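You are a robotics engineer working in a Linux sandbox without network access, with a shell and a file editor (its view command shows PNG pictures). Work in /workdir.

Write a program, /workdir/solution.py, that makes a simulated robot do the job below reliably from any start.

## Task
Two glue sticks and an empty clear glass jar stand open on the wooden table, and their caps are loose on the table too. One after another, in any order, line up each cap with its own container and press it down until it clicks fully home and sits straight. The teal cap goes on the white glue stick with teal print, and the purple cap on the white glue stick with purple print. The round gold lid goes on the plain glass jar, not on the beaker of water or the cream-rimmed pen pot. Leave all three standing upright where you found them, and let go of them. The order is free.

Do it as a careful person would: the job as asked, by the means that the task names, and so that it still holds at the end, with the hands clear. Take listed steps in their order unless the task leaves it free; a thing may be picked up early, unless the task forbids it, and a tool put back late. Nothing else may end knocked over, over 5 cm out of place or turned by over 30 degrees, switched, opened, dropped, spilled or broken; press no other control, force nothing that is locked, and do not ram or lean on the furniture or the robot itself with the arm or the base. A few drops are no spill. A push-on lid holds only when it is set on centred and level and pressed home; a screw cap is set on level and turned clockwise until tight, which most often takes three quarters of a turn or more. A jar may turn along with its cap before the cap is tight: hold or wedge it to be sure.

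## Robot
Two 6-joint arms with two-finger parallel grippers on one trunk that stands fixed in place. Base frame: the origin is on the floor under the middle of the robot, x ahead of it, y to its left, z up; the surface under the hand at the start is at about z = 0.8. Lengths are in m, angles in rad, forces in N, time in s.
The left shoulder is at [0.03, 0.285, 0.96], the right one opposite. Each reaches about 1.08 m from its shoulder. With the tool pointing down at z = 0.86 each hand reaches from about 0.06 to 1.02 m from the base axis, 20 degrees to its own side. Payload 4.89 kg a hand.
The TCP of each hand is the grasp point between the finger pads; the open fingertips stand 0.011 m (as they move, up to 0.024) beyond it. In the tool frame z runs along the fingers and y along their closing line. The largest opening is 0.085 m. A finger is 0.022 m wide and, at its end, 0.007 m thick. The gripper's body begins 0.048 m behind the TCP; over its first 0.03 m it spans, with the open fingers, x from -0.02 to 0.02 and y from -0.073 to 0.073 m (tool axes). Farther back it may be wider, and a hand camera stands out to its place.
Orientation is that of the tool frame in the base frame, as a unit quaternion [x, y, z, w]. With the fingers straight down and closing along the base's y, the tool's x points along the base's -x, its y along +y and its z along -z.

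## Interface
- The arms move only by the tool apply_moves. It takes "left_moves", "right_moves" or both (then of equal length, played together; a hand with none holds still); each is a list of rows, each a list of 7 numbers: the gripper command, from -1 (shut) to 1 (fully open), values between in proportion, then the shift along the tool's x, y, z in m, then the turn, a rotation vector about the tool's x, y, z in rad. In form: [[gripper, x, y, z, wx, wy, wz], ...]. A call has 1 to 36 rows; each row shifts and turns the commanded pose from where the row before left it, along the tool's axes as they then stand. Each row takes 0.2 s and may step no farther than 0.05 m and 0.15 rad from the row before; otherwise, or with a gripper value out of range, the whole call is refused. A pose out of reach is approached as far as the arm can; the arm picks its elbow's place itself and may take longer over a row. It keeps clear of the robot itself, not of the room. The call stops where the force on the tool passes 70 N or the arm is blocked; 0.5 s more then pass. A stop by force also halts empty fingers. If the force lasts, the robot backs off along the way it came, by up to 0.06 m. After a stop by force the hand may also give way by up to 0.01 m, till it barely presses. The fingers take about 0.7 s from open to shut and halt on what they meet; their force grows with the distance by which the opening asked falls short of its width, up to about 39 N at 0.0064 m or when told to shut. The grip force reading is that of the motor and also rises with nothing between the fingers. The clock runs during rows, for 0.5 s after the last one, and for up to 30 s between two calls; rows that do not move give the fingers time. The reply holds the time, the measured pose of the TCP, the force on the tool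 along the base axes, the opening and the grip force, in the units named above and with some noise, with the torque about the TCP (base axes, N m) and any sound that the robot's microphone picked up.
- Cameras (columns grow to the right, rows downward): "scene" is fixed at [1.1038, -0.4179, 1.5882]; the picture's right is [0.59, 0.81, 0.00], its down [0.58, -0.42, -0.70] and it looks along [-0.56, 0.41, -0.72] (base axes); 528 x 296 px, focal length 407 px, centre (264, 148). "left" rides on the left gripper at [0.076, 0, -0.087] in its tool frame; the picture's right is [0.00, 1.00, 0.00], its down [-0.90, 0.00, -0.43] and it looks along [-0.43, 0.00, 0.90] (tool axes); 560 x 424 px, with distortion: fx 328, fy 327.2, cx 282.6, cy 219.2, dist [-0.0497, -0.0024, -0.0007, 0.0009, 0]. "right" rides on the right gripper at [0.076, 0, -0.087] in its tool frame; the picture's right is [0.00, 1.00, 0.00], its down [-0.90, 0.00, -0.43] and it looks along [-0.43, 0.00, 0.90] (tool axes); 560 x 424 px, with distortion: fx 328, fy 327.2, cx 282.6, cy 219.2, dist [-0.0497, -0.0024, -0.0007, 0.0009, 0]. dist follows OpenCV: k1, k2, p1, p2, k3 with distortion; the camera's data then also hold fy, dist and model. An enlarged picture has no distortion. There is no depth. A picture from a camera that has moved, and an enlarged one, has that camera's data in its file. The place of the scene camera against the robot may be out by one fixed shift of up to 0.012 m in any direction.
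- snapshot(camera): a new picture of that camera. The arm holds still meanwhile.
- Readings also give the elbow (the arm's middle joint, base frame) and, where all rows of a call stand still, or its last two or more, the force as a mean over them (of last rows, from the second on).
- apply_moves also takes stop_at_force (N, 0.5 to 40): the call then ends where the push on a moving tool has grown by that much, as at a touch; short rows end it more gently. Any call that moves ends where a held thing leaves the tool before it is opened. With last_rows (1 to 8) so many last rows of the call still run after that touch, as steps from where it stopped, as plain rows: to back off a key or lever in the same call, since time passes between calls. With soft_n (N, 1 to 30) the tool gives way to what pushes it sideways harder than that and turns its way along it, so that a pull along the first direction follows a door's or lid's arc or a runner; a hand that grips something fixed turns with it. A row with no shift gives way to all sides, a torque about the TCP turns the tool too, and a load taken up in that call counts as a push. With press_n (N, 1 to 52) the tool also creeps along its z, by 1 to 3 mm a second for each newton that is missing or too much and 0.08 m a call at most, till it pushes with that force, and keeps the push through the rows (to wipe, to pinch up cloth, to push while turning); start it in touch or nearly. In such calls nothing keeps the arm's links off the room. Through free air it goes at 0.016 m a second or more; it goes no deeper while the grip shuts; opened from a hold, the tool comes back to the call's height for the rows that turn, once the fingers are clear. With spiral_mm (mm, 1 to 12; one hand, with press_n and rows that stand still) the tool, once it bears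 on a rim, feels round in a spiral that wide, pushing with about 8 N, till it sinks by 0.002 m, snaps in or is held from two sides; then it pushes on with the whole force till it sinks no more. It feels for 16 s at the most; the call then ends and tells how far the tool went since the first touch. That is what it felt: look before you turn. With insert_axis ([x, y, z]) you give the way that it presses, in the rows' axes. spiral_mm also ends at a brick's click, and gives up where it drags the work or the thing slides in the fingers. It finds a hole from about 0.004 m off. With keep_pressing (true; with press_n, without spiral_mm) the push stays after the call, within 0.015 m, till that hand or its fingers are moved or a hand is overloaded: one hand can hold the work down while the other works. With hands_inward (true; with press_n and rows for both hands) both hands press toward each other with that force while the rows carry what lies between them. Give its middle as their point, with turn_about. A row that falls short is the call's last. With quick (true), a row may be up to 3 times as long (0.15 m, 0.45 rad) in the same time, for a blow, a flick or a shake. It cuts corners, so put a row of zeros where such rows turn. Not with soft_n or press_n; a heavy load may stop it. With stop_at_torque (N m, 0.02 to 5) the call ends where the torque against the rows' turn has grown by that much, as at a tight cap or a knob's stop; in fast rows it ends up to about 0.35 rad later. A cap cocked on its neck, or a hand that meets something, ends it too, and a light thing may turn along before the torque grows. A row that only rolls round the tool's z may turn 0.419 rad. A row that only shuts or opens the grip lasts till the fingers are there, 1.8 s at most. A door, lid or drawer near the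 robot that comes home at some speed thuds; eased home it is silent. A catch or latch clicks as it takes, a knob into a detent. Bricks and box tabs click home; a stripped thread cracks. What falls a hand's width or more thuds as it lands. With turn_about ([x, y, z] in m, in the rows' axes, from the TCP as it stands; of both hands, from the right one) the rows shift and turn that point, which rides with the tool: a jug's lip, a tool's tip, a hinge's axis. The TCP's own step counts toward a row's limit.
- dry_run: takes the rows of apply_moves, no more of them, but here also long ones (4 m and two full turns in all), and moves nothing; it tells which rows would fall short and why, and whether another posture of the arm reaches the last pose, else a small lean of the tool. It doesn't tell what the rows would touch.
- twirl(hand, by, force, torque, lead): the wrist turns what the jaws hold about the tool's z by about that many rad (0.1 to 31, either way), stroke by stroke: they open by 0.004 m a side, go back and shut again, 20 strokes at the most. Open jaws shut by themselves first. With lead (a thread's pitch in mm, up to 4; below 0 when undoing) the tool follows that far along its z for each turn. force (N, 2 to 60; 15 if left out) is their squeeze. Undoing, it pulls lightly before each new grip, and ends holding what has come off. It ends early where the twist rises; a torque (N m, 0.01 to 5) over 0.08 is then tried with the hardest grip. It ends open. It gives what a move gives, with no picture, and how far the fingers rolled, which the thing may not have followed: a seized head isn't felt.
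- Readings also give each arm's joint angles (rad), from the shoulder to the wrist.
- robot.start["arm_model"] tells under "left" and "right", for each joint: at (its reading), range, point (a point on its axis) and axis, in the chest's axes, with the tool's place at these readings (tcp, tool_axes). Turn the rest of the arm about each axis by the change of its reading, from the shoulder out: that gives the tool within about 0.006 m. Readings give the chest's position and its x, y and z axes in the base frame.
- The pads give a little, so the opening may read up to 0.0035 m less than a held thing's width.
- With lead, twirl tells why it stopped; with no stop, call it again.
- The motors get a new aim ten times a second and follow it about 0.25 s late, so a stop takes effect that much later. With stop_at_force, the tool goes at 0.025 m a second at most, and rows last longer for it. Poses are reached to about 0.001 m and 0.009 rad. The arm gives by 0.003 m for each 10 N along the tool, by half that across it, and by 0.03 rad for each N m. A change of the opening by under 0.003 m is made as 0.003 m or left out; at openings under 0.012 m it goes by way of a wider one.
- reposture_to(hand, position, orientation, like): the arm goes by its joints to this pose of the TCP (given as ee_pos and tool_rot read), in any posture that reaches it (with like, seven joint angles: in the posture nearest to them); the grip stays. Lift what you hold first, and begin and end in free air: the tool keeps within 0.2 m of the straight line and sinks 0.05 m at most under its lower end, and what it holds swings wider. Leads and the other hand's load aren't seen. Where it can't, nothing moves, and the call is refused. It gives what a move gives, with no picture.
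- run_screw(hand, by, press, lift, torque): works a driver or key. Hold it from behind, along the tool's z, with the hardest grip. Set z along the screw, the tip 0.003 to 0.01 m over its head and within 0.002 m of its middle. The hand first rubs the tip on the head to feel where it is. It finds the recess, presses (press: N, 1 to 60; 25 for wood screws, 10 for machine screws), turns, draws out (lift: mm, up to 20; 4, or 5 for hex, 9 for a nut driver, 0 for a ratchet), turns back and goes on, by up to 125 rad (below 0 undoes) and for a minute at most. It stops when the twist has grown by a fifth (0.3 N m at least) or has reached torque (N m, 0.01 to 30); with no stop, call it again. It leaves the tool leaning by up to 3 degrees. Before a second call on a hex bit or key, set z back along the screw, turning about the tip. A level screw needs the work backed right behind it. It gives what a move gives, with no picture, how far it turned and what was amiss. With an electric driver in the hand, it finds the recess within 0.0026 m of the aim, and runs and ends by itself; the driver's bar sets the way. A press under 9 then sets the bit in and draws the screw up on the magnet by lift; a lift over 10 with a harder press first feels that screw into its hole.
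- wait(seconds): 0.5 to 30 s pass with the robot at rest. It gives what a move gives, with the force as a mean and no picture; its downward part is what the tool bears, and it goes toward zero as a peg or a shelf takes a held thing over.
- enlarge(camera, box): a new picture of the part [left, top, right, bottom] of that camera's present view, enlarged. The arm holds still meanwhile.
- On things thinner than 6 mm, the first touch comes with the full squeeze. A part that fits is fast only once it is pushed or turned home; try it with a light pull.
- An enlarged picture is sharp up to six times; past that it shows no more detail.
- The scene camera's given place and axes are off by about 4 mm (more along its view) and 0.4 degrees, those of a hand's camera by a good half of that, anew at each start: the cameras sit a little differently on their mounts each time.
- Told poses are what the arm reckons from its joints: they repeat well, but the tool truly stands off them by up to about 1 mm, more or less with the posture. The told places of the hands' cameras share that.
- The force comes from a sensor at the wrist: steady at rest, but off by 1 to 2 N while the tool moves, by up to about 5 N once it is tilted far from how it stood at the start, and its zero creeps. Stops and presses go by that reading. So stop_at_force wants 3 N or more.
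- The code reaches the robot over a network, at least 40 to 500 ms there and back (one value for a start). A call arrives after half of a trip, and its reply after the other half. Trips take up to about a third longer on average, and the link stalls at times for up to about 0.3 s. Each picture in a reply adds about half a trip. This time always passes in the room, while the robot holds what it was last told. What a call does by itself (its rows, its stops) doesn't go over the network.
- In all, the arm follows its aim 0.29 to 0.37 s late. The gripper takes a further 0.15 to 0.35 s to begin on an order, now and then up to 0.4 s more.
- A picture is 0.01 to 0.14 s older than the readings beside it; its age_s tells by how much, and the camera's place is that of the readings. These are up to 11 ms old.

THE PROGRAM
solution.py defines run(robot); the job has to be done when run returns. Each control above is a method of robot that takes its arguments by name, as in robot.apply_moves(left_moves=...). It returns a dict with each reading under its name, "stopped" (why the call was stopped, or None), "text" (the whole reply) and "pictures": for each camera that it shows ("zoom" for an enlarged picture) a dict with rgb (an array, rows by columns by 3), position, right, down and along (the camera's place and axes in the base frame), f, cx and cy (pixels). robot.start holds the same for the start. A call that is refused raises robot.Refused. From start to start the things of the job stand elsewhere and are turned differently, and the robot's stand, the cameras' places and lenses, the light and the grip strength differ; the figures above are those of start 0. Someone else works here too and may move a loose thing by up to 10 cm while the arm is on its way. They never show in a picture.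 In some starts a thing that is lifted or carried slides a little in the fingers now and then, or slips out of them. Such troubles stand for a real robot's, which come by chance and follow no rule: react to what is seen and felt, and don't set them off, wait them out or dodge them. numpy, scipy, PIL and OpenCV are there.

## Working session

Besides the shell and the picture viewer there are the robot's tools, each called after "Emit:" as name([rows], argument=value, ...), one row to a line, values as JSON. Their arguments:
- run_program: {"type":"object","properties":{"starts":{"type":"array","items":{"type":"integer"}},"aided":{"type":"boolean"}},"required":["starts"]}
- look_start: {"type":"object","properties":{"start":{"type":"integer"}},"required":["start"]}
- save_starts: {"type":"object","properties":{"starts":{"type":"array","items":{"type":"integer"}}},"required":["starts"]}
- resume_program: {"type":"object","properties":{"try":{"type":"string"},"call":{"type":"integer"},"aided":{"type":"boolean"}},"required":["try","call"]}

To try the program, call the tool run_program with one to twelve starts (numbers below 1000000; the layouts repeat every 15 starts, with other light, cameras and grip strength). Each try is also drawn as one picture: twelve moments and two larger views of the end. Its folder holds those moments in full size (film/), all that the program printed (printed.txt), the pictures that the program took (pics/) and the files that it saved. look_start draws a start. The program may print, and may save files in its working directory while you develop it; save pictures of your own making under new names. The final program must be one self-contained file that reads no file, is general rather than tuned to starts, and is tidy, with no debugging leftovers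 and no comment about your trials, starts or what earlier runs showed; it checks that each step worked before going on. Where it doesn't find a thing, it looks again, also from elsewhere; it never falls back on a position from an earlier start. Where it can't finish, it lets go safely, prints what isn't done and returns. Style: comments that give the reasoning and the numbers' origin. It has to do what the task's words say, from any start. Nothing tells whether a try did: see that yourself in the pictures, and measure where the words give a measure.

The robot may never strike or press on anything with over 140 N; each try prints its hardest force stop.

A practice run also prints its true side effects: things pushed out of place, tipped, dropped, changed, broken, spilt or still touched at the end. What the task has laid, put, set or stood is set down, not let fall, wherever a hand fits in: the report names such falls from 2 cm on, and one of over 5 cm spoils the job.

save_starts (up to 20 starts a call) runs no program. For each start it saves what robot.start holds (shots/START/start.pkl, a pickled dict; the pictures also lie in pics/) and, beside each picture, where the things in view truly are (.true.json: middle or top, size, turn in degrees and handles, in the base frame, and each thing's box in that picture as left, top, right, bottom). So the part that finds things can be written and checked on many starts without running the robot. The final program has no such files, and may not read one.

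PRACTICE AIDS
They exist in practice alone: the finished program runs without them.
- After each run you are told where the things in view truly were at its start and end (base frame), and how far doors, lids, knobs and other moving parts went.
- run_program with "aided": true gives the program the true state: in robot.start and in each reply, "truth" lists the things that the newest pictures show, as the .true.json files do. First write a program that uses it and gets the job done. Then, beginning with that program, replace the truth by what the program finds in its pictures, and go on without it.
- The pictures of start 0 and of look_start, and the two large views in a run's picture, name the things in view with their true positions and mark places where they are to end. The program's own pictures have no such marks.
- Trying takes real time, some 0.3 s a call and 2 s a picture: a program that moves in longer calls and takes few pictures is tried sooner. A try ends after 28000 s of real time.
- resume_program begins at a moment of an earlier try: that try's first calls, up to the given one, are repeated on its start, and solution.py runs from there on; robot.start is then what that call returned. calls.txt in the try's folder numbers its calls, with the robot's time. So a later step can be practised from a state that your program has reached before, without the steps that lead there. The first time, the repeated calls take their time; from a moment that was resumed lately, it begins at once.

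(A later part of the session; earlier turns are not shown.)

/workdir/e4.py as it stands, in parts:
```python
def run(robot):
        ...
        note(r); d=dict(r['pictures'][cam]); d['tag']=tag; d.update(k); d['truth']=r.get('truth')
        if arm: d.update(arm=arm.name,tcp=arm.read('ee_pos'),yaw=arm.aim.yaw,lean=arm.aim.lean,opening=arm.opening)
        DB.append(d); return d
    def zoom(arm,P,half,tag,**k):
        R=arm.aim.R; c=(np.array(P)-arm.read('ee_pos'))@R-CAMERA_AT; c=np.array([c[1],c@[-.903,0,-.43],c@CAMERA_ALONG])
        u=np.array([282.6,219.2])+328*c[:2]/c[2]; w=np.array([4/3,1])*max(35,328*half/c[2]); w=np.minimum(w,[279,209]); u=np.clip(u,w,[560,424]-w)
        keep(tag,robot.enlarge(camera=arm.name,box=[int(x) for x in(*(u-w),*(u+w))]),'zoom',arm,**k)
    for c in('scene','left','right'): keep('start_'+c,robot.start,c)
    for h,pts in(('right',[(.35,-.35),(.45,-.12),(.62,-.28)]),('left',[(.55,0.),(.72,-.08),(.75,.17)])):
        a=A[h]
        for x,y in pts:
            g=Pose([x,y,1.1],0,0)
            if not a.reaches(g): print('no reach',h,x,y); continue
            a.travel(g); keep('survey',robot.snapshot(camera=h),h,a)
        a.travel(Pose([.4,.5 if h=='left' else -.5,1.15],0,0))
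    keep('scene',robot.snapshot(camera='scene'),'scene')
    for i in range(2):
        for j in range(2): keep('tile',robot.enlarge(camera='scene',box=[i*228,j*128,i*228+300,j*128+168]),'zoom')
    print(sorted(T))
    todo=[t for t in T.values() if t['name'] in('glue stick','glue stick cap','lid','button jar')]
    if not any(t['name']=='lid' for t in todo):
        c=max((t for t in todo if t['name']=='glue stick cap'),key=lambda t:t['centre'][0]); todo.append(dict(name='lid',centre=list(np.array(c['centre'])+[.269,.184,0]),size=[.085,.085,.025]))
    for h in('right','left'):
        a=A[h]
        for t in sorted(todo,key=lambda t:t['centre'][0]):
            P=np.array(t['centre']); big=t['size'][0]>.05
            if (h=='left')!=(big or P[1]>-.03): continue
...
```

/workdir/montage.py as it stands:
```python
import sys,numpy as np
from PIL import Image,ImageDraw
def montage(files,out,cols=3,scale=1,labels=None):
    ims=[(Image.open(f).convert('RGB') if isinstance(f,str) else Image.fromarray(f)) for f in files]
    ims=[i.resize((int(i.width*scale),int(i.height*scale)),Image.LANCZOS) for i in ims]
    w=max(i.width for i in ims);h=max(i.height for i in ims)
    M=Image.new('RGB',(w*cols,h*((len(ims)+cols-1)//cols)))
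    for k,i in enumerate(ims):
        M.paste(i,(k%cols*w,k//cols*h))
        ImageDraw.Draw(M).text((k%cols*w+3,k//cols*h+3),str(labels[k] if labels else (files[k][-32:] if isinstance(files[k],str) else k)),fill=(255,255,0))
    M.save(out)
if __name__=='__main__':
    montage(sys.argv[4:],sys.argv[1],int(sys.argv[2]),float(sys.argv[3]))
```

Emit:
run_program(starts=[0,1,2,3,4,5,6,7,8,9,10,11], aided=true)

```text
start 0: the program crashed; ended at 24 s after 19 calls; force stops 0; side effects: none; picture: runs/009_start0/film.png
truly, at the start (base frame, m): glue stick middle [0.872, -0.08, 0.844], turned 48.0 degrees; glue stick middle [0.477, -0.325, 0.844], turned 10.0 degrees; button jar middle [0.719, -0.016, 0.852], turned 70.0 degrees; filling cup middle [0.513, -0.562, 0.847], turned 45.0 degrees; trigger middle [0.638, -0.648, 0.95], turned to -0.0 degrees (shut 0.0, open 17.0); wooden clapper middle [0.644, -0.523, 0.821], turned -42.0 degrees; glue stick cap middle [0.502, -0.177, 0.817], turned -135.0 degrees; glue stick cap middle [0.622, -0.056, 0.817], turned -135.0 degrees; silicone iron rest middle [0.764, -0.445, 0.803], turned -45.0 degrees; water sprayer middle [0.63, -0.666, 0.897], turned -115.0 degrees; lid middle [0.891, 0.127, 0.813], turned -135.0 degrees
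truly, at the end (base frame, m): glue stick middle [0.872, -0.08, 0.844], turned 48.0 degrees; glue stick middle [0.477, -0.325, 0.844], turned 10.0 degrees; button jar middle [0.719, -0.016, 0.852], turned 70.0 degrees; glue stick cap middle [0.502, -0.177, 0.817], turned -135.0 degrees; filling cup middle [0.513, -0.562, 0.847], turned 45.0 degrees; wooden clapper middle [0.644, -0.523, 0.821], turned -42.0 degrees; glue stick cap middle [0.622, -0.056, 0.817], turned -135.0 degrees; silicone iron rest middle [0.764, -0.445, 0.803], turned -45.0 degrees; water sprayer middle [0.63, -0.666, 0.897], turned -115.0 degrees
truly, parts that move: trigger turns from 0 (shut) to 17 (open) degrees: -0 at the start, -0 to -0 on the way, -0 at the end; filler flap turns from 0 (shut) to 125 (open) degrees: 0 at the start, 0 to 0 on the way, 0 at the end
no reach left 0.72 -0.08
[('button jar', (0.719, -0.016, 0.852)), ('filling cup', (0.513, -0.562, 0.847)), ('glue stick', (0.477, -0.325, 0.844)), ('glue stick', (0.872, -0.08, 0.844)), ('glue stick cap', (0.502, -0.177, 0.817)), ('glue stick cap', (0.622, -0.056, 0.817)), ('lid', (0.891, 0.127, 0.813)), ('silicone iron rest', (0.764, -0.445, 0.803)), ('water sprayer', (0.63, -0.666, 0.897)), ('wooden clapper', (0.644, -0.523, 0.821))]
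Traceback (most recent call last):
  File "solution.py", line 163, in run
    zoom(a,P,.085 if t['name']=='button jar' else .06 if big else .05 if t['name']=='glue stick' else .035,'close',name=t['name'],P=P)
    ~~~~^^^^^^^^^^^^^^^^^^^^^^^^^^^^^^^^^^^^^^^^^^^^^^^^^^^^^^^^^^^^^^^^^^^^^^^^^^^^^^^^^^^^^^^^^^^^^^^^^^^^^^^^^^^^^^^^^^^^^^^^^^^^^^
TypeError: run.<locals>.zoom() got multiple values for argument 'P'

start 1: the program crashed; ended at 27 s after 19 calls; force stops 0; side effects: none; picture: runs/009_start1/film.png
truly, at the start (base frame, m): glue stick middle [0.705, -0.211, 0.844], turned -5.0 degrees; glue stick middle [0.571, -0.338, 0.844], turned 162.0 degrees; button jar middle [0.756, 0.121, 0.852], turned -67.0 degrees; glue stick cap middle [0.573, -0.106, 0.817], turned -135.0 degrees; filling cup middle [0.583, -0.491, 0.847], turned 45.0 degrees; wooden clapper middle [0.714, -0.453, 0.821], turned -42.0 degrees; trigger middle [0.709, -0.578, 0.95], turned to -0.0 degrees (shut 0.0, open 17.0); glue stick cap middle [0.693, 0.014, 0.817], turned -135.0 degrees; silicone iron rest middle [0.834, -0.375, 0.803], turned -45.0 degrees; water sprayer middle [0.701, -0.596, 0.897], turned -115.0 degrees
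truly, at the end (base frame, m): glue stick middle [0.705, -0.211, 0.844], turned -5.0 degrees; glue stick middle [0.571, -0.338, 0.844], turned 162.0 degrees; button jar middle [0.756, 0.121, 0.852], turned -67.0 degrees; filling cup middle [0.583, -0.491, 0.847], turned 45.0 degrees; glue stick cap middle [0.573, -0.106, 0.817], turned -135.0 degrees; wooden clapper middle [0.714, -0.453, 0.821], turned -42.0 degrees; trigger middle [0.709, -0.578, 0.95], turned to -0.0 degrees (shut 0.0, open 17.0); water sprayer middle [0.701, -0.596, 0.897], turned -115.0 degrees; silicone iron rest middle [0.834, -0.375, 0.803], turned -45.0 degrees; glue stick cap middle [0.693, 0.014, 0.817], turned -135.0 degrees
truly, parts that move: trigger turns from 0 (shut) to 17 (open) degrees: -0 at the start, -0 to -0 on the way, -0 at the end
no reach left 0.72 -0.08
[('button jar', (0.756, 0.121, 0.852)), ('filling cup', (0.583, -0.491, 0.847)), ('glue stick', (0.571, -0.338, 0.844)), ('glue stick', (0.705, -0.211, 0.844)), ('glue stick cap', (0.573, -0.106, 0.817)), ('glue stick cap', (0.693, 0.014, 0.817)), ('lid', (0.962, 0.198, 0.813)), ('silicone iron rest', (0.834, -0.375, 0.803)), ('water sprayer', (0.701, -0.596, 0.897)), ('wooden clapper', (0.714, -0.453, 0.821))]
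Traceback (most recent call last):
  File "solution.py", line 163, in run
    zoom(a,P,.085 if t['name']=='button jar' else .06 if big else .05 if t['name']=='glue stick' else .035,'close',name=t['name'],P=P)
    ~~~~^^^^^^^^^^^^^^^^^^^^^^^^^^^^^^^^^^^^^^^^^^^^^^^^^^^^^^^^^^^^^^^^^^^^^^^^^^^^^^^^^^^^^^^^^^^^^^^^^^^^^^^^^^^^^^^^^^^^^^^^^^^^^^
TypeError: run.<locals>.zoom() got multiple values for argument 'P'

start 2: the program crashed; ended at 27 s after 20 calls; force stops 0; side effects: none; picture: runs/009_start2/film.png
truly, at the start (base frame, m): glue stick middle [0.646, -0.074, 0.844], turned 129.0 degrees; glue stick middle [0.605, -0.151, 0.844], turned 28.0 degrees; button jar middle [0.777, 0.046, 0.852], turned -177.0 degrees; trigger middle [0.674, -0.613, 0.95], turned to -0.0 degrees (shut 0.0, open 17.0); wooden clapper middle [0.679, -0.488, 0.821], turned -42.0 degrees; filling cup middle [0.548, -0.527, 0.847], turned 45.0 degrees; silicone iron rest middle [0.799, -0.41, 0.803], turned -45.0 degrees; water sprayer middle [0.665, -0.631, 0.897], turned -115.0 degrees; glue stick cap middle [0.537, -0.141, 0.817], turned -135.0 degrees; glue stick cap middle [0.658, -0.021, 0.817], turned -135.0 degrees
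truly, at the end (base frame, m): glue stick middle [0.646, -0.074, 0.844], turned 129.0 degrees; glue stick middle [0.605, -0.151, 0.844], turned 28.0 degrees; button jar middle [0.777, 0.046, 0.852], turned -177.0 degrees; glue stick cap middle [0.537, -0.141, 0.817], turned -135.0 degrees; glue stick cap middle [0.658, -0.021, 0.817], turned -135.0 degrees; filling cup middle [0.548, -0.527, 0.847], turned 45.0 degrees; wooden clapper middle [0.679, -0.488, 0.821], turned -42.0 degrees; silicone iron rest middle [0.799, -0.41, 0.803], turned -45.0 degrees
truly, parts that move: trigger turns from 0 (shut) to 17 (open) degrees: -0 at the start, -0 to -0 on the way, -0 at the end
no reach left 0.72 -0.08
[('button jar', (0.777, 0.046, 0.852)), ('filling cup', (0.548, -0.527, 0.847)), ('glue stick', (0.605, -0.151, 0.844)), ('glue stick', (0.646, -0.074, 0.844)), ('glue stick cap', (0.537, -0.141, 0.817)), ('glue stick cap', (0.658, -0.021, 0.817)), ('lid', (0.926, 0.163, 0.813)), ('silicone iron rest', (0.799, -0.41, 0.803)), ('water sprayer', (0.665, -0.631, 0.897)), ('wooden clapper', (0.679, -0.488, 0.821))]
Traceback (most recent call last):
  File "solution.py", line 163, in run
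    zoom(a,P,.085 if t['name']=='button jar' else .06 if big else .05 if t['name']=='glue stick' else .035,'close',name=t['name'],P=P)
    ~~~~^^^^^^^^^^^^^^^^^^^^^^^^^^^^^^^^^^^^^^^^^^^^^^^^^^^^^^^^^^^^^^^^^^^^^^^^^^^^^^^^^^^^^^^^^^^^^^^^^^^^^^^^^^^^^^^^^^^^^^^^^^^^^^
TypeError: run.<locals>.zoom() got multiple values for argument 'P'

start 3: the program crashed; ended at 23 s after 20 calls; force stops 0; side effects: none; picture: runs/009_start3/film.png
truly, at the start (base frame, m): glue stick middle [0.865, 0.021, 0.844], turned 144.0 degrees; glue stick middle [0.612, -0.218, 0.844], turned 107.0 degrees; button jar middle [0.744, 0.153, 0.852], turned -6.0 degrees; glue stick cap middle [0.537, -0.071, 0.817], turned -135.0 degrees; filling cup middle [0.548, -0.456, 0.847], turned 45.0 degrees; wooden clapper middle [0.679, -0.417, 0.821], turned -42.0 degrees; trigger middle [0.674, -0.542, 0.95], turned to -0.0 degrees (shut 0.0, open 17.0); glue stick cap middle [0.658, 0.049, 0.817], turned -135.0 degrees; silicone iron rest middle [0.799, -0.339, 0.803], turned -45.0 degrees; water sprayer middle [0.665, -0.56, 0.897], turned -115.0 degrees
truly, at the end (base frame, m): glue stick middle [0.865, 0.021, 0.844], turned 144.0 degrees; glue stick middle [0.612, -0.218, 0.844], turned 107.0 degrees; button jar middle [0.744, 0.153, 0.852], turned -6.0 degrees; glue stick cap middle [0.537, -0.071, 0.817], turned -135.0 degrees; glue stick cap middle [0.658, 0.049, 0.817], turned -135.0 degrees; filling cup middle [0.548, -0.456, 0.847], turned 45.0 degrees; wooden clapper middle [0.679, -0.417, 0.821], turned -42.0 degrees; silicone iron rest middle [0.799, -0.339, 0.803], turned -45.0 degrees
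truly, parts that move: trigger turns from 0 (shut) to 17 (open) degrees: -0 at the start, -0 to -0 on the way, -0 at the end; spray button slides from 0 (shut) to 5 (open) mm: -0 at the start, -0 to -0 on the way, -0 at the end; steam dial turns from 0 (shut) to 120 (open) degrees: 0 at the start, 0 to 0 on the way, 0 at the end; filler flap turns from 0 (shut) to 125 (open) degrees: 0 at the start, 0 to 0 on the way, 0 at the end
no reach left 0.72 -0.08
[('button jar', (0.744, 0.153, 0.852)), ('filling cup', (0.548, -0.456, 0.847)), ('glue stick', (0.612, -0.218, 0.844)), ('glue stick', (0.865, 0.021, 0.844)), ('glue stick cap', (0.537, -0.071, 0.817)), ('glue stick cap', (0.658, 0.049, 0.817)), ('lid', (0.926, 0.233, 0.813)), ('silicone iron rest', (0.799, -0.339, 0.803)), ('water sprayer', (0.665, -0.56, 0.897)), ('wooden clapper', (0.679, -0.417, 0.821))]
Traceback (most recent call last):
  File "solution.py", line 163, in run
    zoom(a,P,.085 if t['name']=='button jar' else .06 if big else .05 if t['name']=='glue stick' else .035,'close',name=t['name'],P=P)
    ~~~~^^^^^^^^^^^^^^^^^^^^^^^^^^^^^^^^^^^^^^^^^^^^^^^^^^^^^^^^^^^^^^^^^^^^^^^^^^^^^^^^^^^^^^^^^^^^^^^^^^^^^^^^^^^^^^^^^^^^^^^^^^^^^^
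TypeError: run.<locals>.zoom() got multiple values for argument 'P'

start 4: the program crashed; ended at 23 s after 20 calls; force stops 0; side effects: none; picture: runs/009_start4/film.png
truly, at the start (base frame, m): glue stick middle [0.651, -0.101, 0.844], turned 100.0 degrees; glue stick middle [0.573, -0.295, 0.844], turned -92.0 degrees; button jar middle [0.749, 0.083, 0.852], turned -123.0 degrees; glue stick cap middle [0.537, -0.141, 0.817], turned -135.0 degrees; glue stick cap middle [0.658, -0.021, 0.817], turned -135.0 degrees; filling cup middle [0.548, -0.527, 0.847], turned 45.0 degrees; wooden clapper middle [0.679, -0.488, 0.821], turned -42.0 degrees; trigger middle [0.674, -0.613, 0.95], turned to -0.0 degrees (shut 0.0, open 17.0); silicone iron rest middle [0.799, -0.41, 0.803], turned -45.0 degrees
truly, at the end (base frame, m): glue stick middle [0.651, -0.101, 0.844], turned 100.0 degrees; glue stick middle [0.573, -0.295, 0.844], turned -92.0 degrees; button jar middle [0.749, 0.083, 0.852], turned -123.0 degrees; glue stick cap middle [0.537, -0.141, 0.817], turned -135.0 degrees; glue stick cap middle [0.658, -0.021, 0.817], turned -135.0 degrees; filling cup middle [0.548, -0.527, 0.847], turned 45.0 degrees; wooden clapper middle [0.679, -0.488, 0.821], turned -42.0 degrees; silicone iron rest middle [0.799, -0.41, 0.803], turned -45.0 degrees
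truly, parts that move: trigger turns from 0 (shut) to 17 (open) degrees: -0 at the start, -0 to -0 on the way, -0 at the end
no reach left 0.72 -0.08
[('button jar', (0.749, 0.083, 0.852)), ('filling cup', (0.548, -0.527, 0.847)), ('glue stick', (0.573, -0.295, 0.844)), ('glue stick', (0.651, -0.101, 0.844)), ('glue stick cap', (0.537, -0.141, 0.817)), ('glue stick cap', (0.658, -0.021, 0.817)), ('lid', (0.926, 0.163, 0.813)), ('silicone iron rest', (0.799, -0.41, 0.803)), ('water sprayer', (0.665, -0.631, 0.897)), ('wooden clapper', (0.679, -0.488, 0.821))]
Traceback (most recent call last):
  File "solution.py", line 163, in run
    zoom(a,P,.085 if t['name']=='button jar' else .06 if big else .05 if t['name']=='glue stick' else .035,'close',name=t['name'],P=P)
    ~~~~^^^^^^^^^^^^^^^^^^^^^^^^^^^^^^^^^^^^^^^^^^^^^^^^^^^^^^^^^^^^^^^^^^^^^^^^^^^^^^^^^^^^^^^^^^^^^^^^^^^^^^^^^^^^^^^^^^^^^^^^^^^^^^
TypeError: run.<locals>.zoom() got multiple values for argument 'P'

start 5: the program crashed; ended at 21 s after 20 calls; force stops 0; side effects: none; picture: runs/009_start5/film.png
truly, at the start (base frame, m): glue stick middle [0.531, -0.095, 0.844], turned 83.0 degrees; glue stick middle [0.629, -0.171, 0.844], turned -112.0 degrees; button jar middle [0.768, -0.065, 0.852], turned -42.0 degrees; glue stick cap middle [0.502, -0.177, 0.817], turned -135.0 degrees; glue stick cap middle [0.622, -0.057, 0.817], turned -135.0 degrees; filling cup middle [0.513, -0.562, 0.847], turned 45.0 degrees; wooden clapper middle [0.643, -0.523, 0.821], turned -42.0 degrees; silicone iron rest middle [0.764, -0.445, 0.803], turned -45.0 degrees; lid middle [0.891, 0.127, 0.813], turned -135.0 degrees
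truly, at the end (base frame, m): glue stick middle [0.531, -0.095, 0.844], turned 83.0 degrees; glue stick middle [0.629, -0.171, 0.844], turned -112.0 degrees; button jar middle [0.768, -0.065, 0.852], turned -42.0 degrees; glue stick cap middle [0.502, -0.177, 0.817], turned -135.0 degrees; glue stick cap middle [0.622, -0.057, 0.817], turned -135.0 degrees; wooden clapper middle [0.643, -0.523, 0.821], turned -42.0 degrees; silicone iron rest middle [0.764, -0.445, 0.803], turned -45.0 degrees
no reach left 0.72 -0.08
[('button jar', (0.768, -0.065, 0.852)), ('filling cup', (0.513, -0.562, 0.847)), ('glue stick', (0.531, -0.095, 0.844)), ('glue stick', (0.629, -0.171, 0.844)), ('glue stick cap', (0.502, -0.177, 0.817)), ('glue stick cap', (0.622, -0.057, 0.817)), ('lid', (0.891, 0.127, 0.813)), ('silicone iron rest', (0.764, -0.445, 0.803)), ('water sprayer', (0.63, -0.666, 0.897)), ('wooden clapper', (0.643, -0.523, 0.821))]
Traceback (most recent call last):
  File "solution.py", line 163, in run
    zoom(a,P,.085 if t['name']=='button jar' else .06 if big else .05 if t['name']=='glue stick' else .035,'close',name=t['name'],P=P)
    ~~~~^^^^^^^^^^^^^^^^^^^^^^^^^^^^^^^^^^^^^^^^^^^^^^^^^^^^^^^^^^^^^^^^^^^^^^^^^^^^^^^^^^^^^^^^^^^^^^^^^^^^^^^^^^^^^^^^^^^^^^^^^^^^^^
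TypeError: run.<locals>.zoom() got multiple values for argument 'P'

start 6: the program crashed; ended at 29 s after 20 calls; force stops 0; side effects: none; picture: runs/009_start6/film.png
truly, at the start (base frame, m): glue stick middle [0.875, -0.025, 0.844], turned -169.0 degrees; glue stick middle [0.602, -0.252, 0.844], turned 167.0 degrees; button jar middle [0.827, 0.115, 0.852], turned 101.0 degrees; glue stick cap middle [0.573, -0.106, 0.817], turned -135.0 degrees; glue stick cap middle [0.693, 0.014, 0.817], turned -135.0 degrees; filling cup middle [0.583, -0.491, 0.847], turned 45.0 degrees
truly, at the end (base frame, m): glue stick middle [0.875, -0.025, 0.844], turned -169.0 degrees; glue stick middle [0.602, -0.252, 0.844], turned 167.0 degrees; button jar middle [0.827, 0.115, 0.852], turned 101.0 degrees; glue stick cap middle [0.573, -0.106, 0.817], turned -135.0 degrees; glue stick cap middle [0.693, 0.014, 0.817], turned -135.0 degrees; filling cup middle [0.583, -0.491, 0.847], turned 45.0 degrees; wooden clapper middle [0.714, -0.453, 0.821], turned -42.0 degrees; silicone iron rest middle [0.834, -0.375, 0.803], turned -45.0 degrees
truly, parts that move: trigger turns from 0 (shut) to 17 (open) degrees: -0 at the start, -0 to -0 on the way, -0 at the end
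no reach left 0.72 -0.08
[('button jar', (0.827, 0.115, 0.852)), ('filling cup', (0.583, -0.491, 0.847)), ('glue stick', (0.602, -0.252, 0.844)), ('glue stick', (0.875, -0.025, 0.844)), ('glue stick cap', (0.573, -0.106, 0.817)), ('glue stick cap', (0.693, 0.014, 0.817)), ('lid', (0.962, 0.198, 0.813)), ('silicone iron rest', (0.834, -0.375, 0.803)), ('water sprayer', (0.701, -0.596, 0.897)), ('wooden clapper', (0.714, -0.453, 0.821))]
Traceback (most recent call last):
  File "solution.py", line 163, in run
    zoom(a,P,.085 if t['name']=='button jar' else .06 if big else .05 if t['name']=='glue stick' else .035,'close',name=t['name'],P=P)
    ~~~~^^^^^^^^^^^^^^^^^^^^^^^^^^^^^^^^^^^^^^^^^^^^^^^^^^^^^^^^^^^^^^^^^^^^^^^^^^^^^^^^^^^^^^^^^^^^^^^^^^^^^^^^^^^^^^^^^^^^^^^^^^^^^^
TypeError: run.<locals>.zoom() got multiple values for argument 'P'

start 7: the program crashed; ended at 25 s after 20 calls; force stops 0; side effects: none; picture: runs/009_start7/film.png
truly, at the start (base frame, m): glue stick middle [0.936, -0.041, 0.844], turned 132.0 degrees; glue stick middle [0.604, -0.349, 0.844], turned 131.0 degrees; button jar middle [0.857, 0.058, 0.852], turned -59.0 degrees; glue stick cap middle [0.573, -0.177, 0.817], turned -135.0 degrees; filling cup middle [0.583, -0.562, 0.847], turned 45.0 degrees; wooden clapper middle [0.714, -0.523, 0.821], turned -42.0 degrees; silicone iron rest middle [0.834, -0.445, 0.803], turned -45.0 degrees; glue stick cap middle [0.693, -0.056, 0.817], turned -135.0 degrees; water sprayer middle [0.701, -0.666, 0.897], turned -115.0 degrees
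truly, at the end (base frame, m): glue stick middle [0.936, -0.041, 0.844], turned 132.0 degrees; glue stick middle [0.604, -0.349, 0.844], turned 131.0 degrees; button jar middle [0.857, 0.058, 0.852], turned -59.0 degrees; glue stick cap middle [0.573, -0.177, 0.817], turned -135.0 degrees; glue stick cap middle [0.693, -0.056, 0.817], turned -135.0 degrees; filling cup middle [0.583, -0.562, 0.847], turned 45.0 degrees; wooden clapper middle [0.714, -0.523, 0.821], turned -42.0 degrees; silicone iron rest middle [0.834, -0.445, 0.803], turned -45.0 degrees
no reach left 0.72 -0.08
[('button jar', (0.857, 0.058, 0.852)), ('filling cup', (0.583, -0.562, 0.847)), ('glue stick', (0.604, -0.349, 0.844)), ('glue stick', (0.936, -0.041, 0.844)), ('glue stick cap', (0.573, -0.177, 0.817)), ('glue stick cap', (0.693, -0.056, 0.817)), ('lid', (0.962, 0.127, 0.813)), ('silicone iron rest', (0.834, -0.445, 0.803)), ('water sprayer', (0.701, -0.666, 0.897)), ('wooden clapper', (0.714, -0.523, 0.821))]
Traceback (most recent call last):
  File "solution.py", line 163, in run
    zoom(a,P,.085 if t['name']=='button jar' else .06 if big else .05 if t['name']=='glue stick' else .035,'close',name=t['name'],P=P)
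    ~~~~^^^^^^^^^^^^^^^^^^^^^^^^^^^^^^^^^^^^^^^^^^^^^^^^^^^^^^^^^^^^^^^^^^^^^^^^^^^^^^^^^^^^^^^^^^^^^^^^^^^^^^^^^^^^^^^^^^^^^^^^^^^^^^
TypeError: run.<locals>.zoom() got multiple values for argument 'P'

start 8: the program crashed; ended at 21 s after 19 calls; force stops 0; side effects: none; picture: runs/009_start8/film.png
truly, at the start (base frame, m): glue stick middle [0.73, -0.178, 0.844], turned 89.0 degrees; glue stick middle [0.42, -0.288, 0.844], turned 173.0 degrees; button jar middle [0.827, 0.058, 0.852], turned 148.0 degrees; trigger middle [0.674, -0.613, 0.95], turned to -0.0 degrees (shut 0.0, open 17.0); filling cup middle [0.548, -0.527, 0.847], turned 45.0 degrees; wooden clapper middle [0.679, -0.488, 0.821], turned -42.0 degrees; water sprayer middle [0.665, -0.631, 0.897], turned -115.0 degrees; silicone iron rest middle [0.799, -0.41, 0.803], turned -45.0 degrees; glue stick cap middle [0.658, -0.021, 0.817], turned -135.0 degrees; glue stick cap middle [0.537, -0.141, 0.817], turned -135.0 degrees; lid middle [0.926, 0.163, 0.813], turned -135.0 degrees
truly, at the end (base frame, m): glue stick middle [0.73, -0.178, 0.844], turned 89.0 degrees; glue stick middle [0.42, -0.288, 0.844], turned 173.0 degrees; button jar middle [0.827, 0.058, 0.852], turned 148.0 degrees; glue stick cap middle [0.537, -0.141, 0.817], turned -135.0 degrees; filling cup middle [0.548, -0.527, 0.847], turned 45.0 degrees; wooden clapper middle [0.679, -0.488, 0.821], turned -42.0 degrees; glue stick cap middle [0.658, -0.021, 0.817], turned -135.0 degrees
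truly, parts that move: trigger turns from 0 (shut) to 17 (open) degrees: -0 at the start, -0 to -0 on the way, -0 at the end
no reach left 0.72 -0.08
[('button jar', (0.827, 0.058, 0.852)), ('filling cup', (0.548, -0.527, 0.847)), ('glue stick', (0.42, -0.288, 0.844)), ('glue stick', (0.73, -0.178, 0.844)), ('glue stick cap', (0.537, -0.141, 0.817)), ('glue stick cap', (0.658, -0.021, 0.817)), ('lid', (0.926, 0.163, 0.813)), ('silicone iron rest', (0.799, -0.41, 0.803)), ('water sprayer', (0.665, -0.631, 0.897)), ('wooden clapper', (0.679, -0.488, 0.821))]
Traceback (most recent call last):
  File "solution.py", line 163, in run
    zoom(a,P,.085 if t['name']=='button jar' else .06 if big else .05 if t['name']=='glue stick' else .035,'close',name=t['name'],P=P)
    ~~~~^^^^^^^^^^^^^^^^^^^^^^^^^^^^^^^^^^^^^^^^^^^^^^^^^^^^^^^^^^^^^^^^^^^^^^^^^^^^^^^^^^^^^^^^^^^^^^^^^^^^^^^^^^^^^^^^^^^^^^^^^^^^^^
TypeError: run.<locals>.zoom() got multiple values for argument 'P'

start 9: the program crashed; ended at 23 s after 20 calls; force stops 0; side effects: none; picture: runs/009_start9/film.png
truly, at the start (base frame, m): glue stick middle [0.742, 0.035, 0.844], turned 2.0 degrees; glue stick middle [0.588, -0.332, 0.844], turned 76.0 degrees; button jar middle [0.736, -0.148, 0.852], turned -109.0 degrees; filling cup middle [0.548, -0.597, 0.847], turned 45.0 degrees; glue stick cap middle [0.537, -0.212, 0.817], turned -135.0 degrees; wooden clapper middle [0.679, -0.558, 0.821], turned -42.0 degrees; trigger middle [0.674, -0.684, 0.95], turned to -0.0 degrees (shut 0.0, open 17.0); water sprayer middle [0.665, -0.702, 0.897], turned -115.0 degrees; silicone iron rest middle [0.799, -0.481, 0.803], turned -45.0 degrees; glue stick cap middle [0.658, -0.092, 0.817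], turned -135.0 degrees
truly, at the end (base frame, m): glue stick middle [0.742, 0.035, 0.844], turned 2.0 degrees; glue stick middle [0.588, -0.332, 0.844], turned 76.0 degrees; button jar middle [0.736, -0.148, 0.852], turned -109.0 degrees; glue stick cap middle [0.537, -0.212, 0.817], turned -135.0 degrees; glue stick cap middle [0.658, -0.092, 0.817], turned -135.0 degrees; filling cup middle [0.548, -0.597, 0.847], turned 45.0 degrees; wooden clapper middle [0.679, -0.558, 0.821], turned -42.0 degrees; silicone iron rest middle [0.799, -0.481, 0.803], turned -45.0 degrees
truly, parts that move: trigger turns from 0 (shut) to 17 (open) degrees: -0 at the start, -0 to -0 on the way, -0 at the end
no reach left 0.72 -0.08
[('button jar', (0.736, -0.148, 0.852)), ('filling cup', (0.548, -0.597, 0.847)), ('glue stick', (0.588, -0.332, 0.844)), ('glue stick', (0.742, 0.035, 0.844)), ('glue stick cap', (0.537, -0.212, 0.817)), ('glue stick cap', (0.658, -0.092, 0.817)), ('lid', (0.926, 0.092, 0.813)), ('silicone iron rest', (0.799, -0.481, 0.803)), ('water sprayer', (0.665, -0.702, 0.897)), ('wooden clapper', (0.679, -0.558, 0.821))]
Traceback (most recent call last):
  File "solution.py", line 163, in run
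    zoom(a,P,.085 if t['name']=='button jar' else .06 if big else .05 if t['name']=='glue stick' else .035,'close',name=t['name'],P=P)
    ~~~~^^^^^^^^^^^^^^^^^^^^^^^^^^^^^^^^^^^^^^^^^^^^^^^^^^^^^^^^^^^^^^^^^^^^^^^^^^^^^^^^^^^^^^^^^^^^^^^^^^^^^^^^^^^^^^^^^^^^^^^^^^^^^^
TypeError: run.<locals>.zoom() got multiple values for argument 'P'

start 10: the program crashed; ended at 25 s after 20 calls; force stops 0; side effects: none; picture: runs/009_start10/film.png
truly, at the start (base frame, m): glue stick middle [0.583, -0.078, 0.844], turned -162.0 degrees; glue stick middle [0.548, -0.233, 0.844], turned -119.0 degrees; button jar middle [0.836, 0.093, 0.852], turned -115.0 degrees; trigger middle [0.674, -0.613, 0.95], turned to -0.0 degrees (shut 0.0, open 17.0); filling cup middle [0.548, -0.527, 0.847], turned 45.0 degrees; wooden clapper middle [0.679, -0.488, 0.821], turned -42.0 degrees; glue stick cap middle [0.658, -0.021, 0.817], turned -135.0 degrees; water sprayer middle [0.665, -0.631, 0.897], turned -115.0 degrees; silicone iron rest middle [0.799, -0.41, 0.803], turned -45.0 degrees; glue stick cap middle [0.537, -0.141, 0.817], turned -135.0 degrees
truly, at the end (base frame, m): glue stick middle [0.583, -0.078, 0.844], turned -162.0 degrees; glue stick middle [0.548, -0.233, 0.844], turned -119.0 degrees; button jar middle [0.836, 0.093, 0.852], turned -115.0 degrees; glue stick cap middle [0.537, -0.141, 0.817], turned -135.0 degrees; glue stick cap middle [0.658, -0.021, 0.817], turned -135.0 degrees; filling cup middle [0.548, -0.527, 0.847], turned 45.0 degrees; wooden clapper middle [0.679, -0.488, 0.821], turned -42.0 degrees; silicone iron rest middle [0.799, -0.41, 0.803], turned -45.0 degrees
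truly, parts that move: trigger turns from 0 (shut) to 17 (open) degrees: -0 at the start, -0 to -0 on the way, -0 at the end
no reach left 0.72 -0.08
[('button jar', (0.836, 0.093, 0.852)), ('filling cup', (0.548, -0.527, 0.847)), ('glue stick', (0.548, -0.233, 0.844)), ('glue stick', (0.583, -0.078, 0.844)), ('glue stick cap', (0.537, -0.141, 0.817)), ('glue stick cap', (0.658, -0.021, 0.817)), ('lid', (0.926, 0.163, 0.813)), ('silicone iron rest', (0.799, -0.41, 0.803)), ('water sprayer', (0.665, -0.631, 0.897)), ('wooden clapper', (0.679, -0.488, 0.821))]
Traceback (most recent call last):
  File "solution.py", line 163, in run
    zoom(a,P,.085 if t['name']=='button jar' else .06 if big else .05 if t['name']=='glue stick' else .035,'close',name=t['name'],P=P)
    ~~~~^^^^^^^^^^^^^^^^^^^^^^^^^^^^^^^^^^^^^^^^^^^^^^^^^^^^^^^^^^^^^^^^^^^^^^^^^^^^^^^^^^^^^^^^^^^^^^^^^^^^^^^^^^^^^^^^^^^^^^^^^^^^^^
TypeError: run.<locals>.zoom() got multiple values for argument 'P'

start 11: the program crashed; ended at 23 s after 20 calls; force stops 0; side effects: none; picture: runs/009_start11/film.png
truly, at the start (base frame, m): glue stick middle [0.76, -0.152, 0.844], turned -107.0 degrees; glue stick middle [0.562, -0.061, 0.844], turned -81.0 degrees; button jar middle [0.743, -0.057, 0.852], turned 36.0 degrees; glue stick cap middle [0.502, -0.177, 0.817], turned -135.0 degrees; glue stick cap middle [0.622, -0.056, 0.817], turned -135.0 degrees; filling cup middle [0.513, -0.562, 0.847], turned 45.0 degrees; trigger middle [0.638, -0.648, 0.95], turned to -0.0 degrees (shut 0.0, open 17.0); wooden clapper middle [0.644, -0.523, 0.821], turned -42.0 degrees
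truly, at the end (base frame, m): glue stick middle [0.76, -0.152, 0.844], turned -107.0 degrees; glue stick middle [0.562, -0.061, 0.844], turned -81.0 degrees; button jar middle [0.743, -0.057, 0.852], turned 36.0 degrees; glue stick cap middle [0.502, -0.177, 0.817], turned -135.0 degrees; glue stick cap middle [0.622, -0.056, 0.817], turned -135.0 degrees; wooden clapper middle [0.644, -0.523, 0.821], turned -42.0 degrees; silicone iron rest middle [0.764, -0.445, 0.803], turned -45.0 degrees
truly, parts that move: trigger turns from 0 (shut) to 17 (open) degrees: -0 at the start, -0 to -0 on the way, -0 at the end; spray button slides from 0 (shut) to 5 (open) mm: -0 at the start, -0 to -0 on the way, -0 at the end; filler flap turns from 0 (shut) to 125 (open) degrees: 0 at the start, 0 to 0 on the way, 0 at the end
no reach left 0.72 -0.08
[('button jar', (0.743, -0.057, 0.852)), ('filling cup', (0.513, -0.562, 0.847)), ('glue stick', (0.562, -0.061, 0.844)), ('glue stick', (0.76, -0.152, 0.844)), ('glue stick cap', (0.502, -0.177, 0.817)), ('glue stick cap', (0.622, -0.056, 0.817)), ('lid', (0.891, 0.127, 0.813)), ('silicone iron rest', (0.764, -0.445, 0.803)), ('water sprayer', (0.63, -0.666, 0.897)), ('wooden clapper', (0.644, -0.523, 0.821))]
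Traceback (most recent call last):
  File "solution.py", line 163, in run
    zoom(a,P,.085 if t['name']=='button jar' else .06 if big else .05 if t['name']=='glue stick' else .035,'close',name=t['name'],P=P)
    ~~~~^^^^^^^^^^^^^^^^^^^^^^^^^^^^^^^^^^^^^^^^^^^^^^^^^^^^^^^^^^^^^^^^^^^^^^^^^^^^^^^^^^^^^^^^^^^^^^^^^^^^^^^^^^^^^^^^^^^^^^^^^^^^^^
TypeError: run.<locals>.zoom() got multiple values for argument 'P'
```

```bash
cd /workdir; sed -i 's/def zoom(arm,P,half,tag,\*\*k)/def zoom(arm,Q,half,tag,**k)/; s/c=(np.array(P)-arm/c=(np.array(Q)-arm/; s/    print(sorted(T))//; s/(.72,-.08)/(.69,-.06)/' e4.py; cat core.py e4.py > solution.py
```

```text
(no output)
```

Emit:
run_program(starts=[12], aided=true)

```text
start 12: the program ran to its end; ended at 87 s after 69 calls; force stops 0; side effects: none; picture: runs/010_start12/film.png
truly, at the start (base frame, m): glue stick middle [0.767, 0.023, 0.844], turned 81.0 degrees; glue stick middle [0.885, -0.115, 0.844], turned -27.0 degrees; button jar middle [0.801, 0.095, 0.852], turned -48.0 degrees; glue stick cap middle [0.608, -0.141, 0.817], turned -135.0 degrees; glue stick cap middle [0.728, -0.021, 0.817], turned -135.0 degrees; filling cup middle [0.619, -0.527, 0.847], turned 45.0 degrees; wooden clapper middle [0.75, -0.488, 0.821], turned -42.0 degrees
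truly, at the end (base frame, m): glue stick middle [0.767, 0.023, 0.844], turned 81.0 degrees; glue stick middle [0.885, -0.115, 0.844], turned -27.0 degrees; button jar middle [0.801, 0.095, 0.852], turned -48.0 degrees; filling cup middle [0.619, -0.527, 0.847], turned 45.0 degrees; trigger middle [0.744, -0.613, 0.95], turned to -0.0 degrees (shut 0.0, open 17.0)
truly, parts that move: heat dial turns from 0 (shut) to 270 (open) degrees: 0 at the start, 0 to 0 on the way, 0 at the end; trigger turns from 0 (shut) to 17 (open) degrees: -0 at the start, -0 to -0 on the way, -0 at the end
```

Emit:
run_program(starts=[1,3,5,7,9,13], aided=true)

```text
start 1: the program ran to its end; ended at 97 s after 69 calls; force stops 0; side effects: none; picture: runs/011_start1/film.png
truly, at the start (base frame, m): glue stick middle [0.705, -0.211, 0.844], turned -5.0 degrees; glue stick middle [0.571, -0.338, 0.844], turned 162.0 degrees; button jar middle [0.756, 0.121, 0.852], turned -67.0 degrees; glue stick cap middle [0.573, -0.106, 0.817], turned -135.0 degrees; filling cup middle [0.583, -0.491, 0.847], turned 45.0 degrees; wooden clapper middle [0.714, -0.453, 0.821], turned -42.0 degrees; trigger middle [0.709, -0.578, 0.95], turned to -0.0 degrees (shut 0.0, open 17.0); glue stick cap middle [0.693, 0.014, 0.817], turned -135.0 degrees; silicone iron rest middle [0.834, -0.375, 0.803], turned -45.0 degrees; water sprayer middle [0.701, -0.596, 0.897], turned -115.0 degrees
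truly, at the end (base frame, m): glue stick middle [0.705, -0.211, 0.844], turned -5.0 degrees; glue stick middle [0.571, -0.338, 0.844], turned 162.0 degrees; button jar middle [0.756, 0.121, 0.852], turned -67.0 degrees; filling cup middle [0.583, -0.491, 0.847], turned 45.0 degrees; trigger middle [0.709, -0.578, 0.95], turned to -0.0 degrees (shut 0.0, open 17.0); water sprayer middle [0.701, -0.596, 0.897], turned -115.0 degrees
truly, parts that move: trigger turns from 0 (shut) to 17 (open) degrees: -0 at the start, -0 to -0 on the way, -0 at the end; spray button slides from 0 (shut) to 5 (open) mm: -0 at the start, -0 to -0 on the way, -0 at the end; filler flap turns from 0 (shut) to 125 (open) degrees: 0 at the start, 0 to 0 on the way, 0 at the end

start 3: the program ran to its end; ended at 87 s after 69 calls; force stops 0; side effects: none; picture: runs/011_start3/film.png
truly, at the start (base frame, m): glue stick middle [0.865, 0.021, 0.844], turned 144.0 degrees; glue stick middle [0.612, -0.218, 0.844], turned 107.0 degrees; button jar middle [0.744, 0.153, 0.852], turned -6.0 degrees; glue stick cap middle [0.537, -0.071, 0.817], turned -135.0 degrees; filling cup middle [0.548, -0.456, 0.847], turned 45.0 degrees; wooden clapper middle [0.679, -0.417, 0.821], turned -42.0 degrees; trigger middle [0.674, -0.542, 0.95], turned to -0.0 degrees (shut 0.0, open 17.0); glue stick cap middle [0.658, 0.049, 0.817], turned -135.0 degrees; silicone iron rest middle [0.799, -0.339, 0.803], turned -45.0 degrees; water sprayer middle [0.665, -0.56, 0.897], turned -115.0 degrees
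truly, at the end (base frame, m): glue stick middle [0.865, 0.021, 0.844], turned 144.0 degrees; glue stick middle [0.612, -0.218, 0.844], turned 107.0 degrees; button jar middle [0.744, 0.153, 0.852], turned -6.0 degrees; trigger middle [0.674, -0.542, 0.95], turned to -0.0 degrees (shut 0.0, open 17.0); filling cup middle [0.548, -0.456, 0.847], turned 45.0 degrees; water sprayer middle [0.665, -0.56, 0.897], turned -115.0 degrees; wooden clapper middle [0.679, -0.417, 0.821], turned -42.0 degrees
truly, parts that move: trigger turns from 0 (shut) to 17 (open) degrees: -0 at the start, -0 to -0 on the way, -0 at the end; spray button slides from 0 (shut) to 5 (open) mm: -0 at the start, -0 to -0 on the way, -0 at the end; filler flap turns from 0 (shut) to 125 (open) degrees: 0 at the start, 0 to 0 on the way, 0 at the end; steam dial turns from 0 (shut) to 120 (open) degrees: 0 at the start, 0 to 0 on the way, 0 at the end; heat dial turns from 0 (shut) to 270 (open) degrees: 0 at the start, 0 to 0 on the way, 0 at the end

start 5: the program ran to its end; ended at 79 s after 69 calls; force stops 0; side effects: none; picture: runs/011_start5/film.png
truly, at the start (base frame, m): glue stick middle [0.531, -0.095, 0.844], turned 83.0 degrees; glue stick middle [0.629, -0.171, 0.844], turned -112.0 degrees; button jar middle [0.768, -0.065, 0.852], turned -42.0 degrees; glue stick cap middle [0.502, -0.177, 0.817], turned -135.0 degrees; glue stick cap middle [0.622, -0.057, 0.817], turned -135.0 degrees; filling cup middle [0.513, -0.562, 0.847], turned 45.0 degrees; wooden clapper middle [0.643, -0.523, 0.821], turned -42.0 degrees; silicone iron rest middle [0.764, -0.445, 0.803], turned -45.0 degrees; lid middle [0.891, 0.127, 0.813], turned -135.0 degrees
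truly, at the end (base frame, m): glue stick middle [0.531, -0.095, 0.844], turned 83.0 degrees; glue stick middle [0.629, -0.171, 0.844], turned -112.0 degrees; button jar middle [0.768, -0.065, 0.852], turned -42.0 degrees; filling cup middle [0.513, -0.562, 0.847], turned 45.0 degrees; trigger middle [0.638, -0.649, 0.95], turned to -0.0 degrees (shut 0.0, open 17.0); water sprayer middle [0.63, -0.666, 0.897], turned -115.0 degrees; wooden clapper middle [0.643, -0.523, 0.821], turned -42.0 degrees
truly, parts that move: spray button slides from 0 (shut) to 5 (open) mm: -0 at the start, -0 to -0 on the way, -0 at the end; filler flap turns from 0 (shut) to 125 (open) degrees: 0 at the start, 0 to 0 on the way, 0 at the end; heat dial turns from 0 (shut) to 270 (open) degrees: 0 at the start, 0 to 0 on the way, 0 at the end; trigger turns from 0 (shut) to 17 (open) degrees: -0 at the start, -0 to -0 on the way, -0 at the end

start 7: the program ran to its end; ended at 101 s after 71 calls; force stops 0; side effects: none; picture: runs/011_start7/film.png
truly, at the start (base frame, m): glue stick middle [0.936, -0.041, 0.844], turned 132.0 degrees; glue stick middle [0.604, -0.349, 0.844], turned 131.0 degrees; button jar middle [0.857, 0.058, 0.852], turned -59.0 degrees; glue stick cap middle [0.573, -0.177, 0.817], turned -135.0 degrees; filling cup middle [0.583, -0.562, 0.847], turned 45.0 degrees; wooden clapper middle [0.714, -0.523, 0.821], turned -42.0 degrees; silicone iron rest middle [0.834, -0.445, 0.803], turned -45.0 degrees; glue stick cap middle [0.693, -0.056, 0.817], turned -135.0 degrees; water sprayer middle [0.701, -0.666, 0.897], turned -115.0 degrees
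truly, at the end (base frame, m): glue stick middle [0.936, -0.041, 0.844], turned 132.0 degrees; glue stick middle [0.604, -0.349, 0.844], turned 131.0 degrees; button jar middle [0.857, 0.058, 0.852], turned -59.0 degrees; filling cup middle [0.583, -0.562, 0.847], turned 45.0 degrees; trigger middle [0.709, -0.648, 0.95], turned to -0.0 degrees (shut 0.0, open 17.0); water sprayer middle [0.701, -0.666, 0.897], turned -115.0 degrees
truly, parts that move: filler flap turns from 0 (shut) to 125 (open) degrees: 0 at the start, 0 to 0 on the way, 0 at the end; spray button slides from 0 (shut) to 5 (open) mm: -0 at the start, -0 to -0 on the way, -0 at the end; steam dial turns from 0 (shut) to 120 (open) degrees: 0 at the start, 0 to 0 on the way, 0 at the end; heat dial turns from 0 (shut) to 270 (open) degrees: 0 at the start, 0 to 0 on the way, 0 at the end; grey power button slides from 0 (shut) to 2 (open) mm: -0 at the start, -0 to -0 on the way, -0 at the end; trigger turns from 0 (shut) to 17 (open) degrees: -0 at the start, -0 to -0 on the way, -0 at the end

start 9: the program ran to its end; ended at 90 s after 69 calls; force stops 0; side effects: none; picture: runs/011_start9/film.png
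truly, at the start (base frame, m): glue stick middle [0.742, 0.035, 0.844], turned 2.0 degrees; glue stick middle [0.588, -0.332, 0.844], turned 76.0 degrees; button jar middle [0.736, -0.148, 0.852], turned -109.0 degrees; filling cup middle [0.548, -0.597, 0.847], turned 45.0 degrees; glue stick cap middle [0.537, -0.212, 0.817], turned -135.0 degrees; wooden clapper middle [0.679, -0.558, 0.821], turned -42.0 degrees; trigger middle [0.674, -0.684, 0.95], turned to -0.0 degrees (shut 0.0, open 17.0); water sprayer middle [0.665, -0.702, 0.897], turned -115.0 degrees; silicone iron rest middle [0.799, -0.481, 0.803], turned -45.0 degrees; glue stick cap middle [0.658, -0.092, 0.817], turned -135.0 degrees
truly, at the end (base frame, m): glue stick middle [0.742, 0.035, 0.844], turned 2.0 degrees; glue stick middle [0.588, -0.332, 0.844], turned 76.0 degrees; button jar middle [0.736, -0.148, 0.852], turned -109.0 degrees; filling cup middle [0.548, -0.597, 0.847], turned 45.0 degrees; trigger middle [0.674, -0.684, 0.95], turned to -0.0 degrees (shut 0.0, open 17.0); water sprayer middle [0.665, -0.702, 0.897], turned -115.0 degrees; wooden clapper middle [0.679, -0.558, 0.821], turned -42.0 degrees
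truly, parts that move: trigger turns from 0 (shut) to 17 (open) degrees: -0 at the start, -0 to -0 on the way, -0 at the end; spray button slides from 0 (shut) to 5 (open) mm: -0 at the start, -0 to -0 on the way, -0 at the end; steam dial turns from 0 (shut) to 120 (open) degrees: 0 at the start, 0 to 0 on the way, 0 at the end; filler flap turns from 0 (shut) to 125 (open) degrees: 0 at the start, 0 to 0 on the way, 0 at the end

start 13: the program ran to its end; ended at 82 s after 69 calls; force stops 0; side effects: none; picture: runs/011_start13/film.png
truly, at the start (base frame, m): glue stick middle [0.682, -0.068, 0.844], turned 162.0 degrees; glue stick middle [0.397, -0.399, 0.844], turned -160.0 degrees; button jar middle [0.68, -0.194, 0.852], turned -112.0 degrees; glue stick cap middle [0.622, -0.056, 0.817], turned -135.0 degrees; glue stick cap middle [0.502, -0.177, 0.817], turned -135.0 degrees; filling cup middle [0.513, -0.562, 0.847], turned 45.0 degrees; trigger middle [0.638, -0.648, 0.95], turned to -0.0 degrees (shut 0.0, open 17.0); wooden clapper middle [0.644, -0.523, 0.821], turned -42.0 degrees; silicone iron rest middle [0.764, -0.445, 0.803], turned -45.0 degrees; lid middle [0.891, 0.127, 0.813], turned -135.0 degrees; water sprayer middle [0.63, -0.666, 0.897], turned -115.0 degrees
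truly, at the end (base frame, m): glue stick middle [0.682, -0.068, 0.844], turned 162.0 degrees; glue stick middle [0.397, -0.399, 0.844], turned -160.0 degrees; button jar middle [0.68, -0.194, 0.852], turned -112.0 degrees; filling cup middle [0.513, -0.562, 0.847], turned 45.0 degrees; trigger middle [0.638, -0.648, 0.95], turned to -0.0 degrees (shut 0.0, open 17.0); water sprayer middle [0.63, -0.666, 0.897], turned -115.0 degrees; wooden clapper middle [0.644, -0.523, 0.821], turned -42.0 degrees
truly, parts that move: trigger turns from 0 (shut) to 17 (open) degrees: -0 at the start, -0 to -0 on the way, -0 at the end; filler flap turns from 0 (shut) to 125 (open) degrees: 0 at the start, 0 to 0 on the way, 0 at the end; spray button slides from 0 (shut) to 5 (open) mm: -0 at the start, -0 to -0 on the way, -0 at the end
```

```bash
cd /workdir; python3 - <<'E'
import pickle,glob
from montage import montage
ims=[];lab=[]
for f in ['runs/010_start12','runs/011_start1','runs/011_start9']:
    DB,T=pickle.load(open(f+'/db.pkl','rb'))
    for d in DB:
        if d['tag']=='survey' and len(ims)<12 and d['tcp'][1]>-.2: ims.append(d['rgb']); lab.append(f[-7:]+str(d['tcp'].round(2)))
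montage(ims,'v/a.png',4,.72,lab)
E
```

```text
(no output)
```

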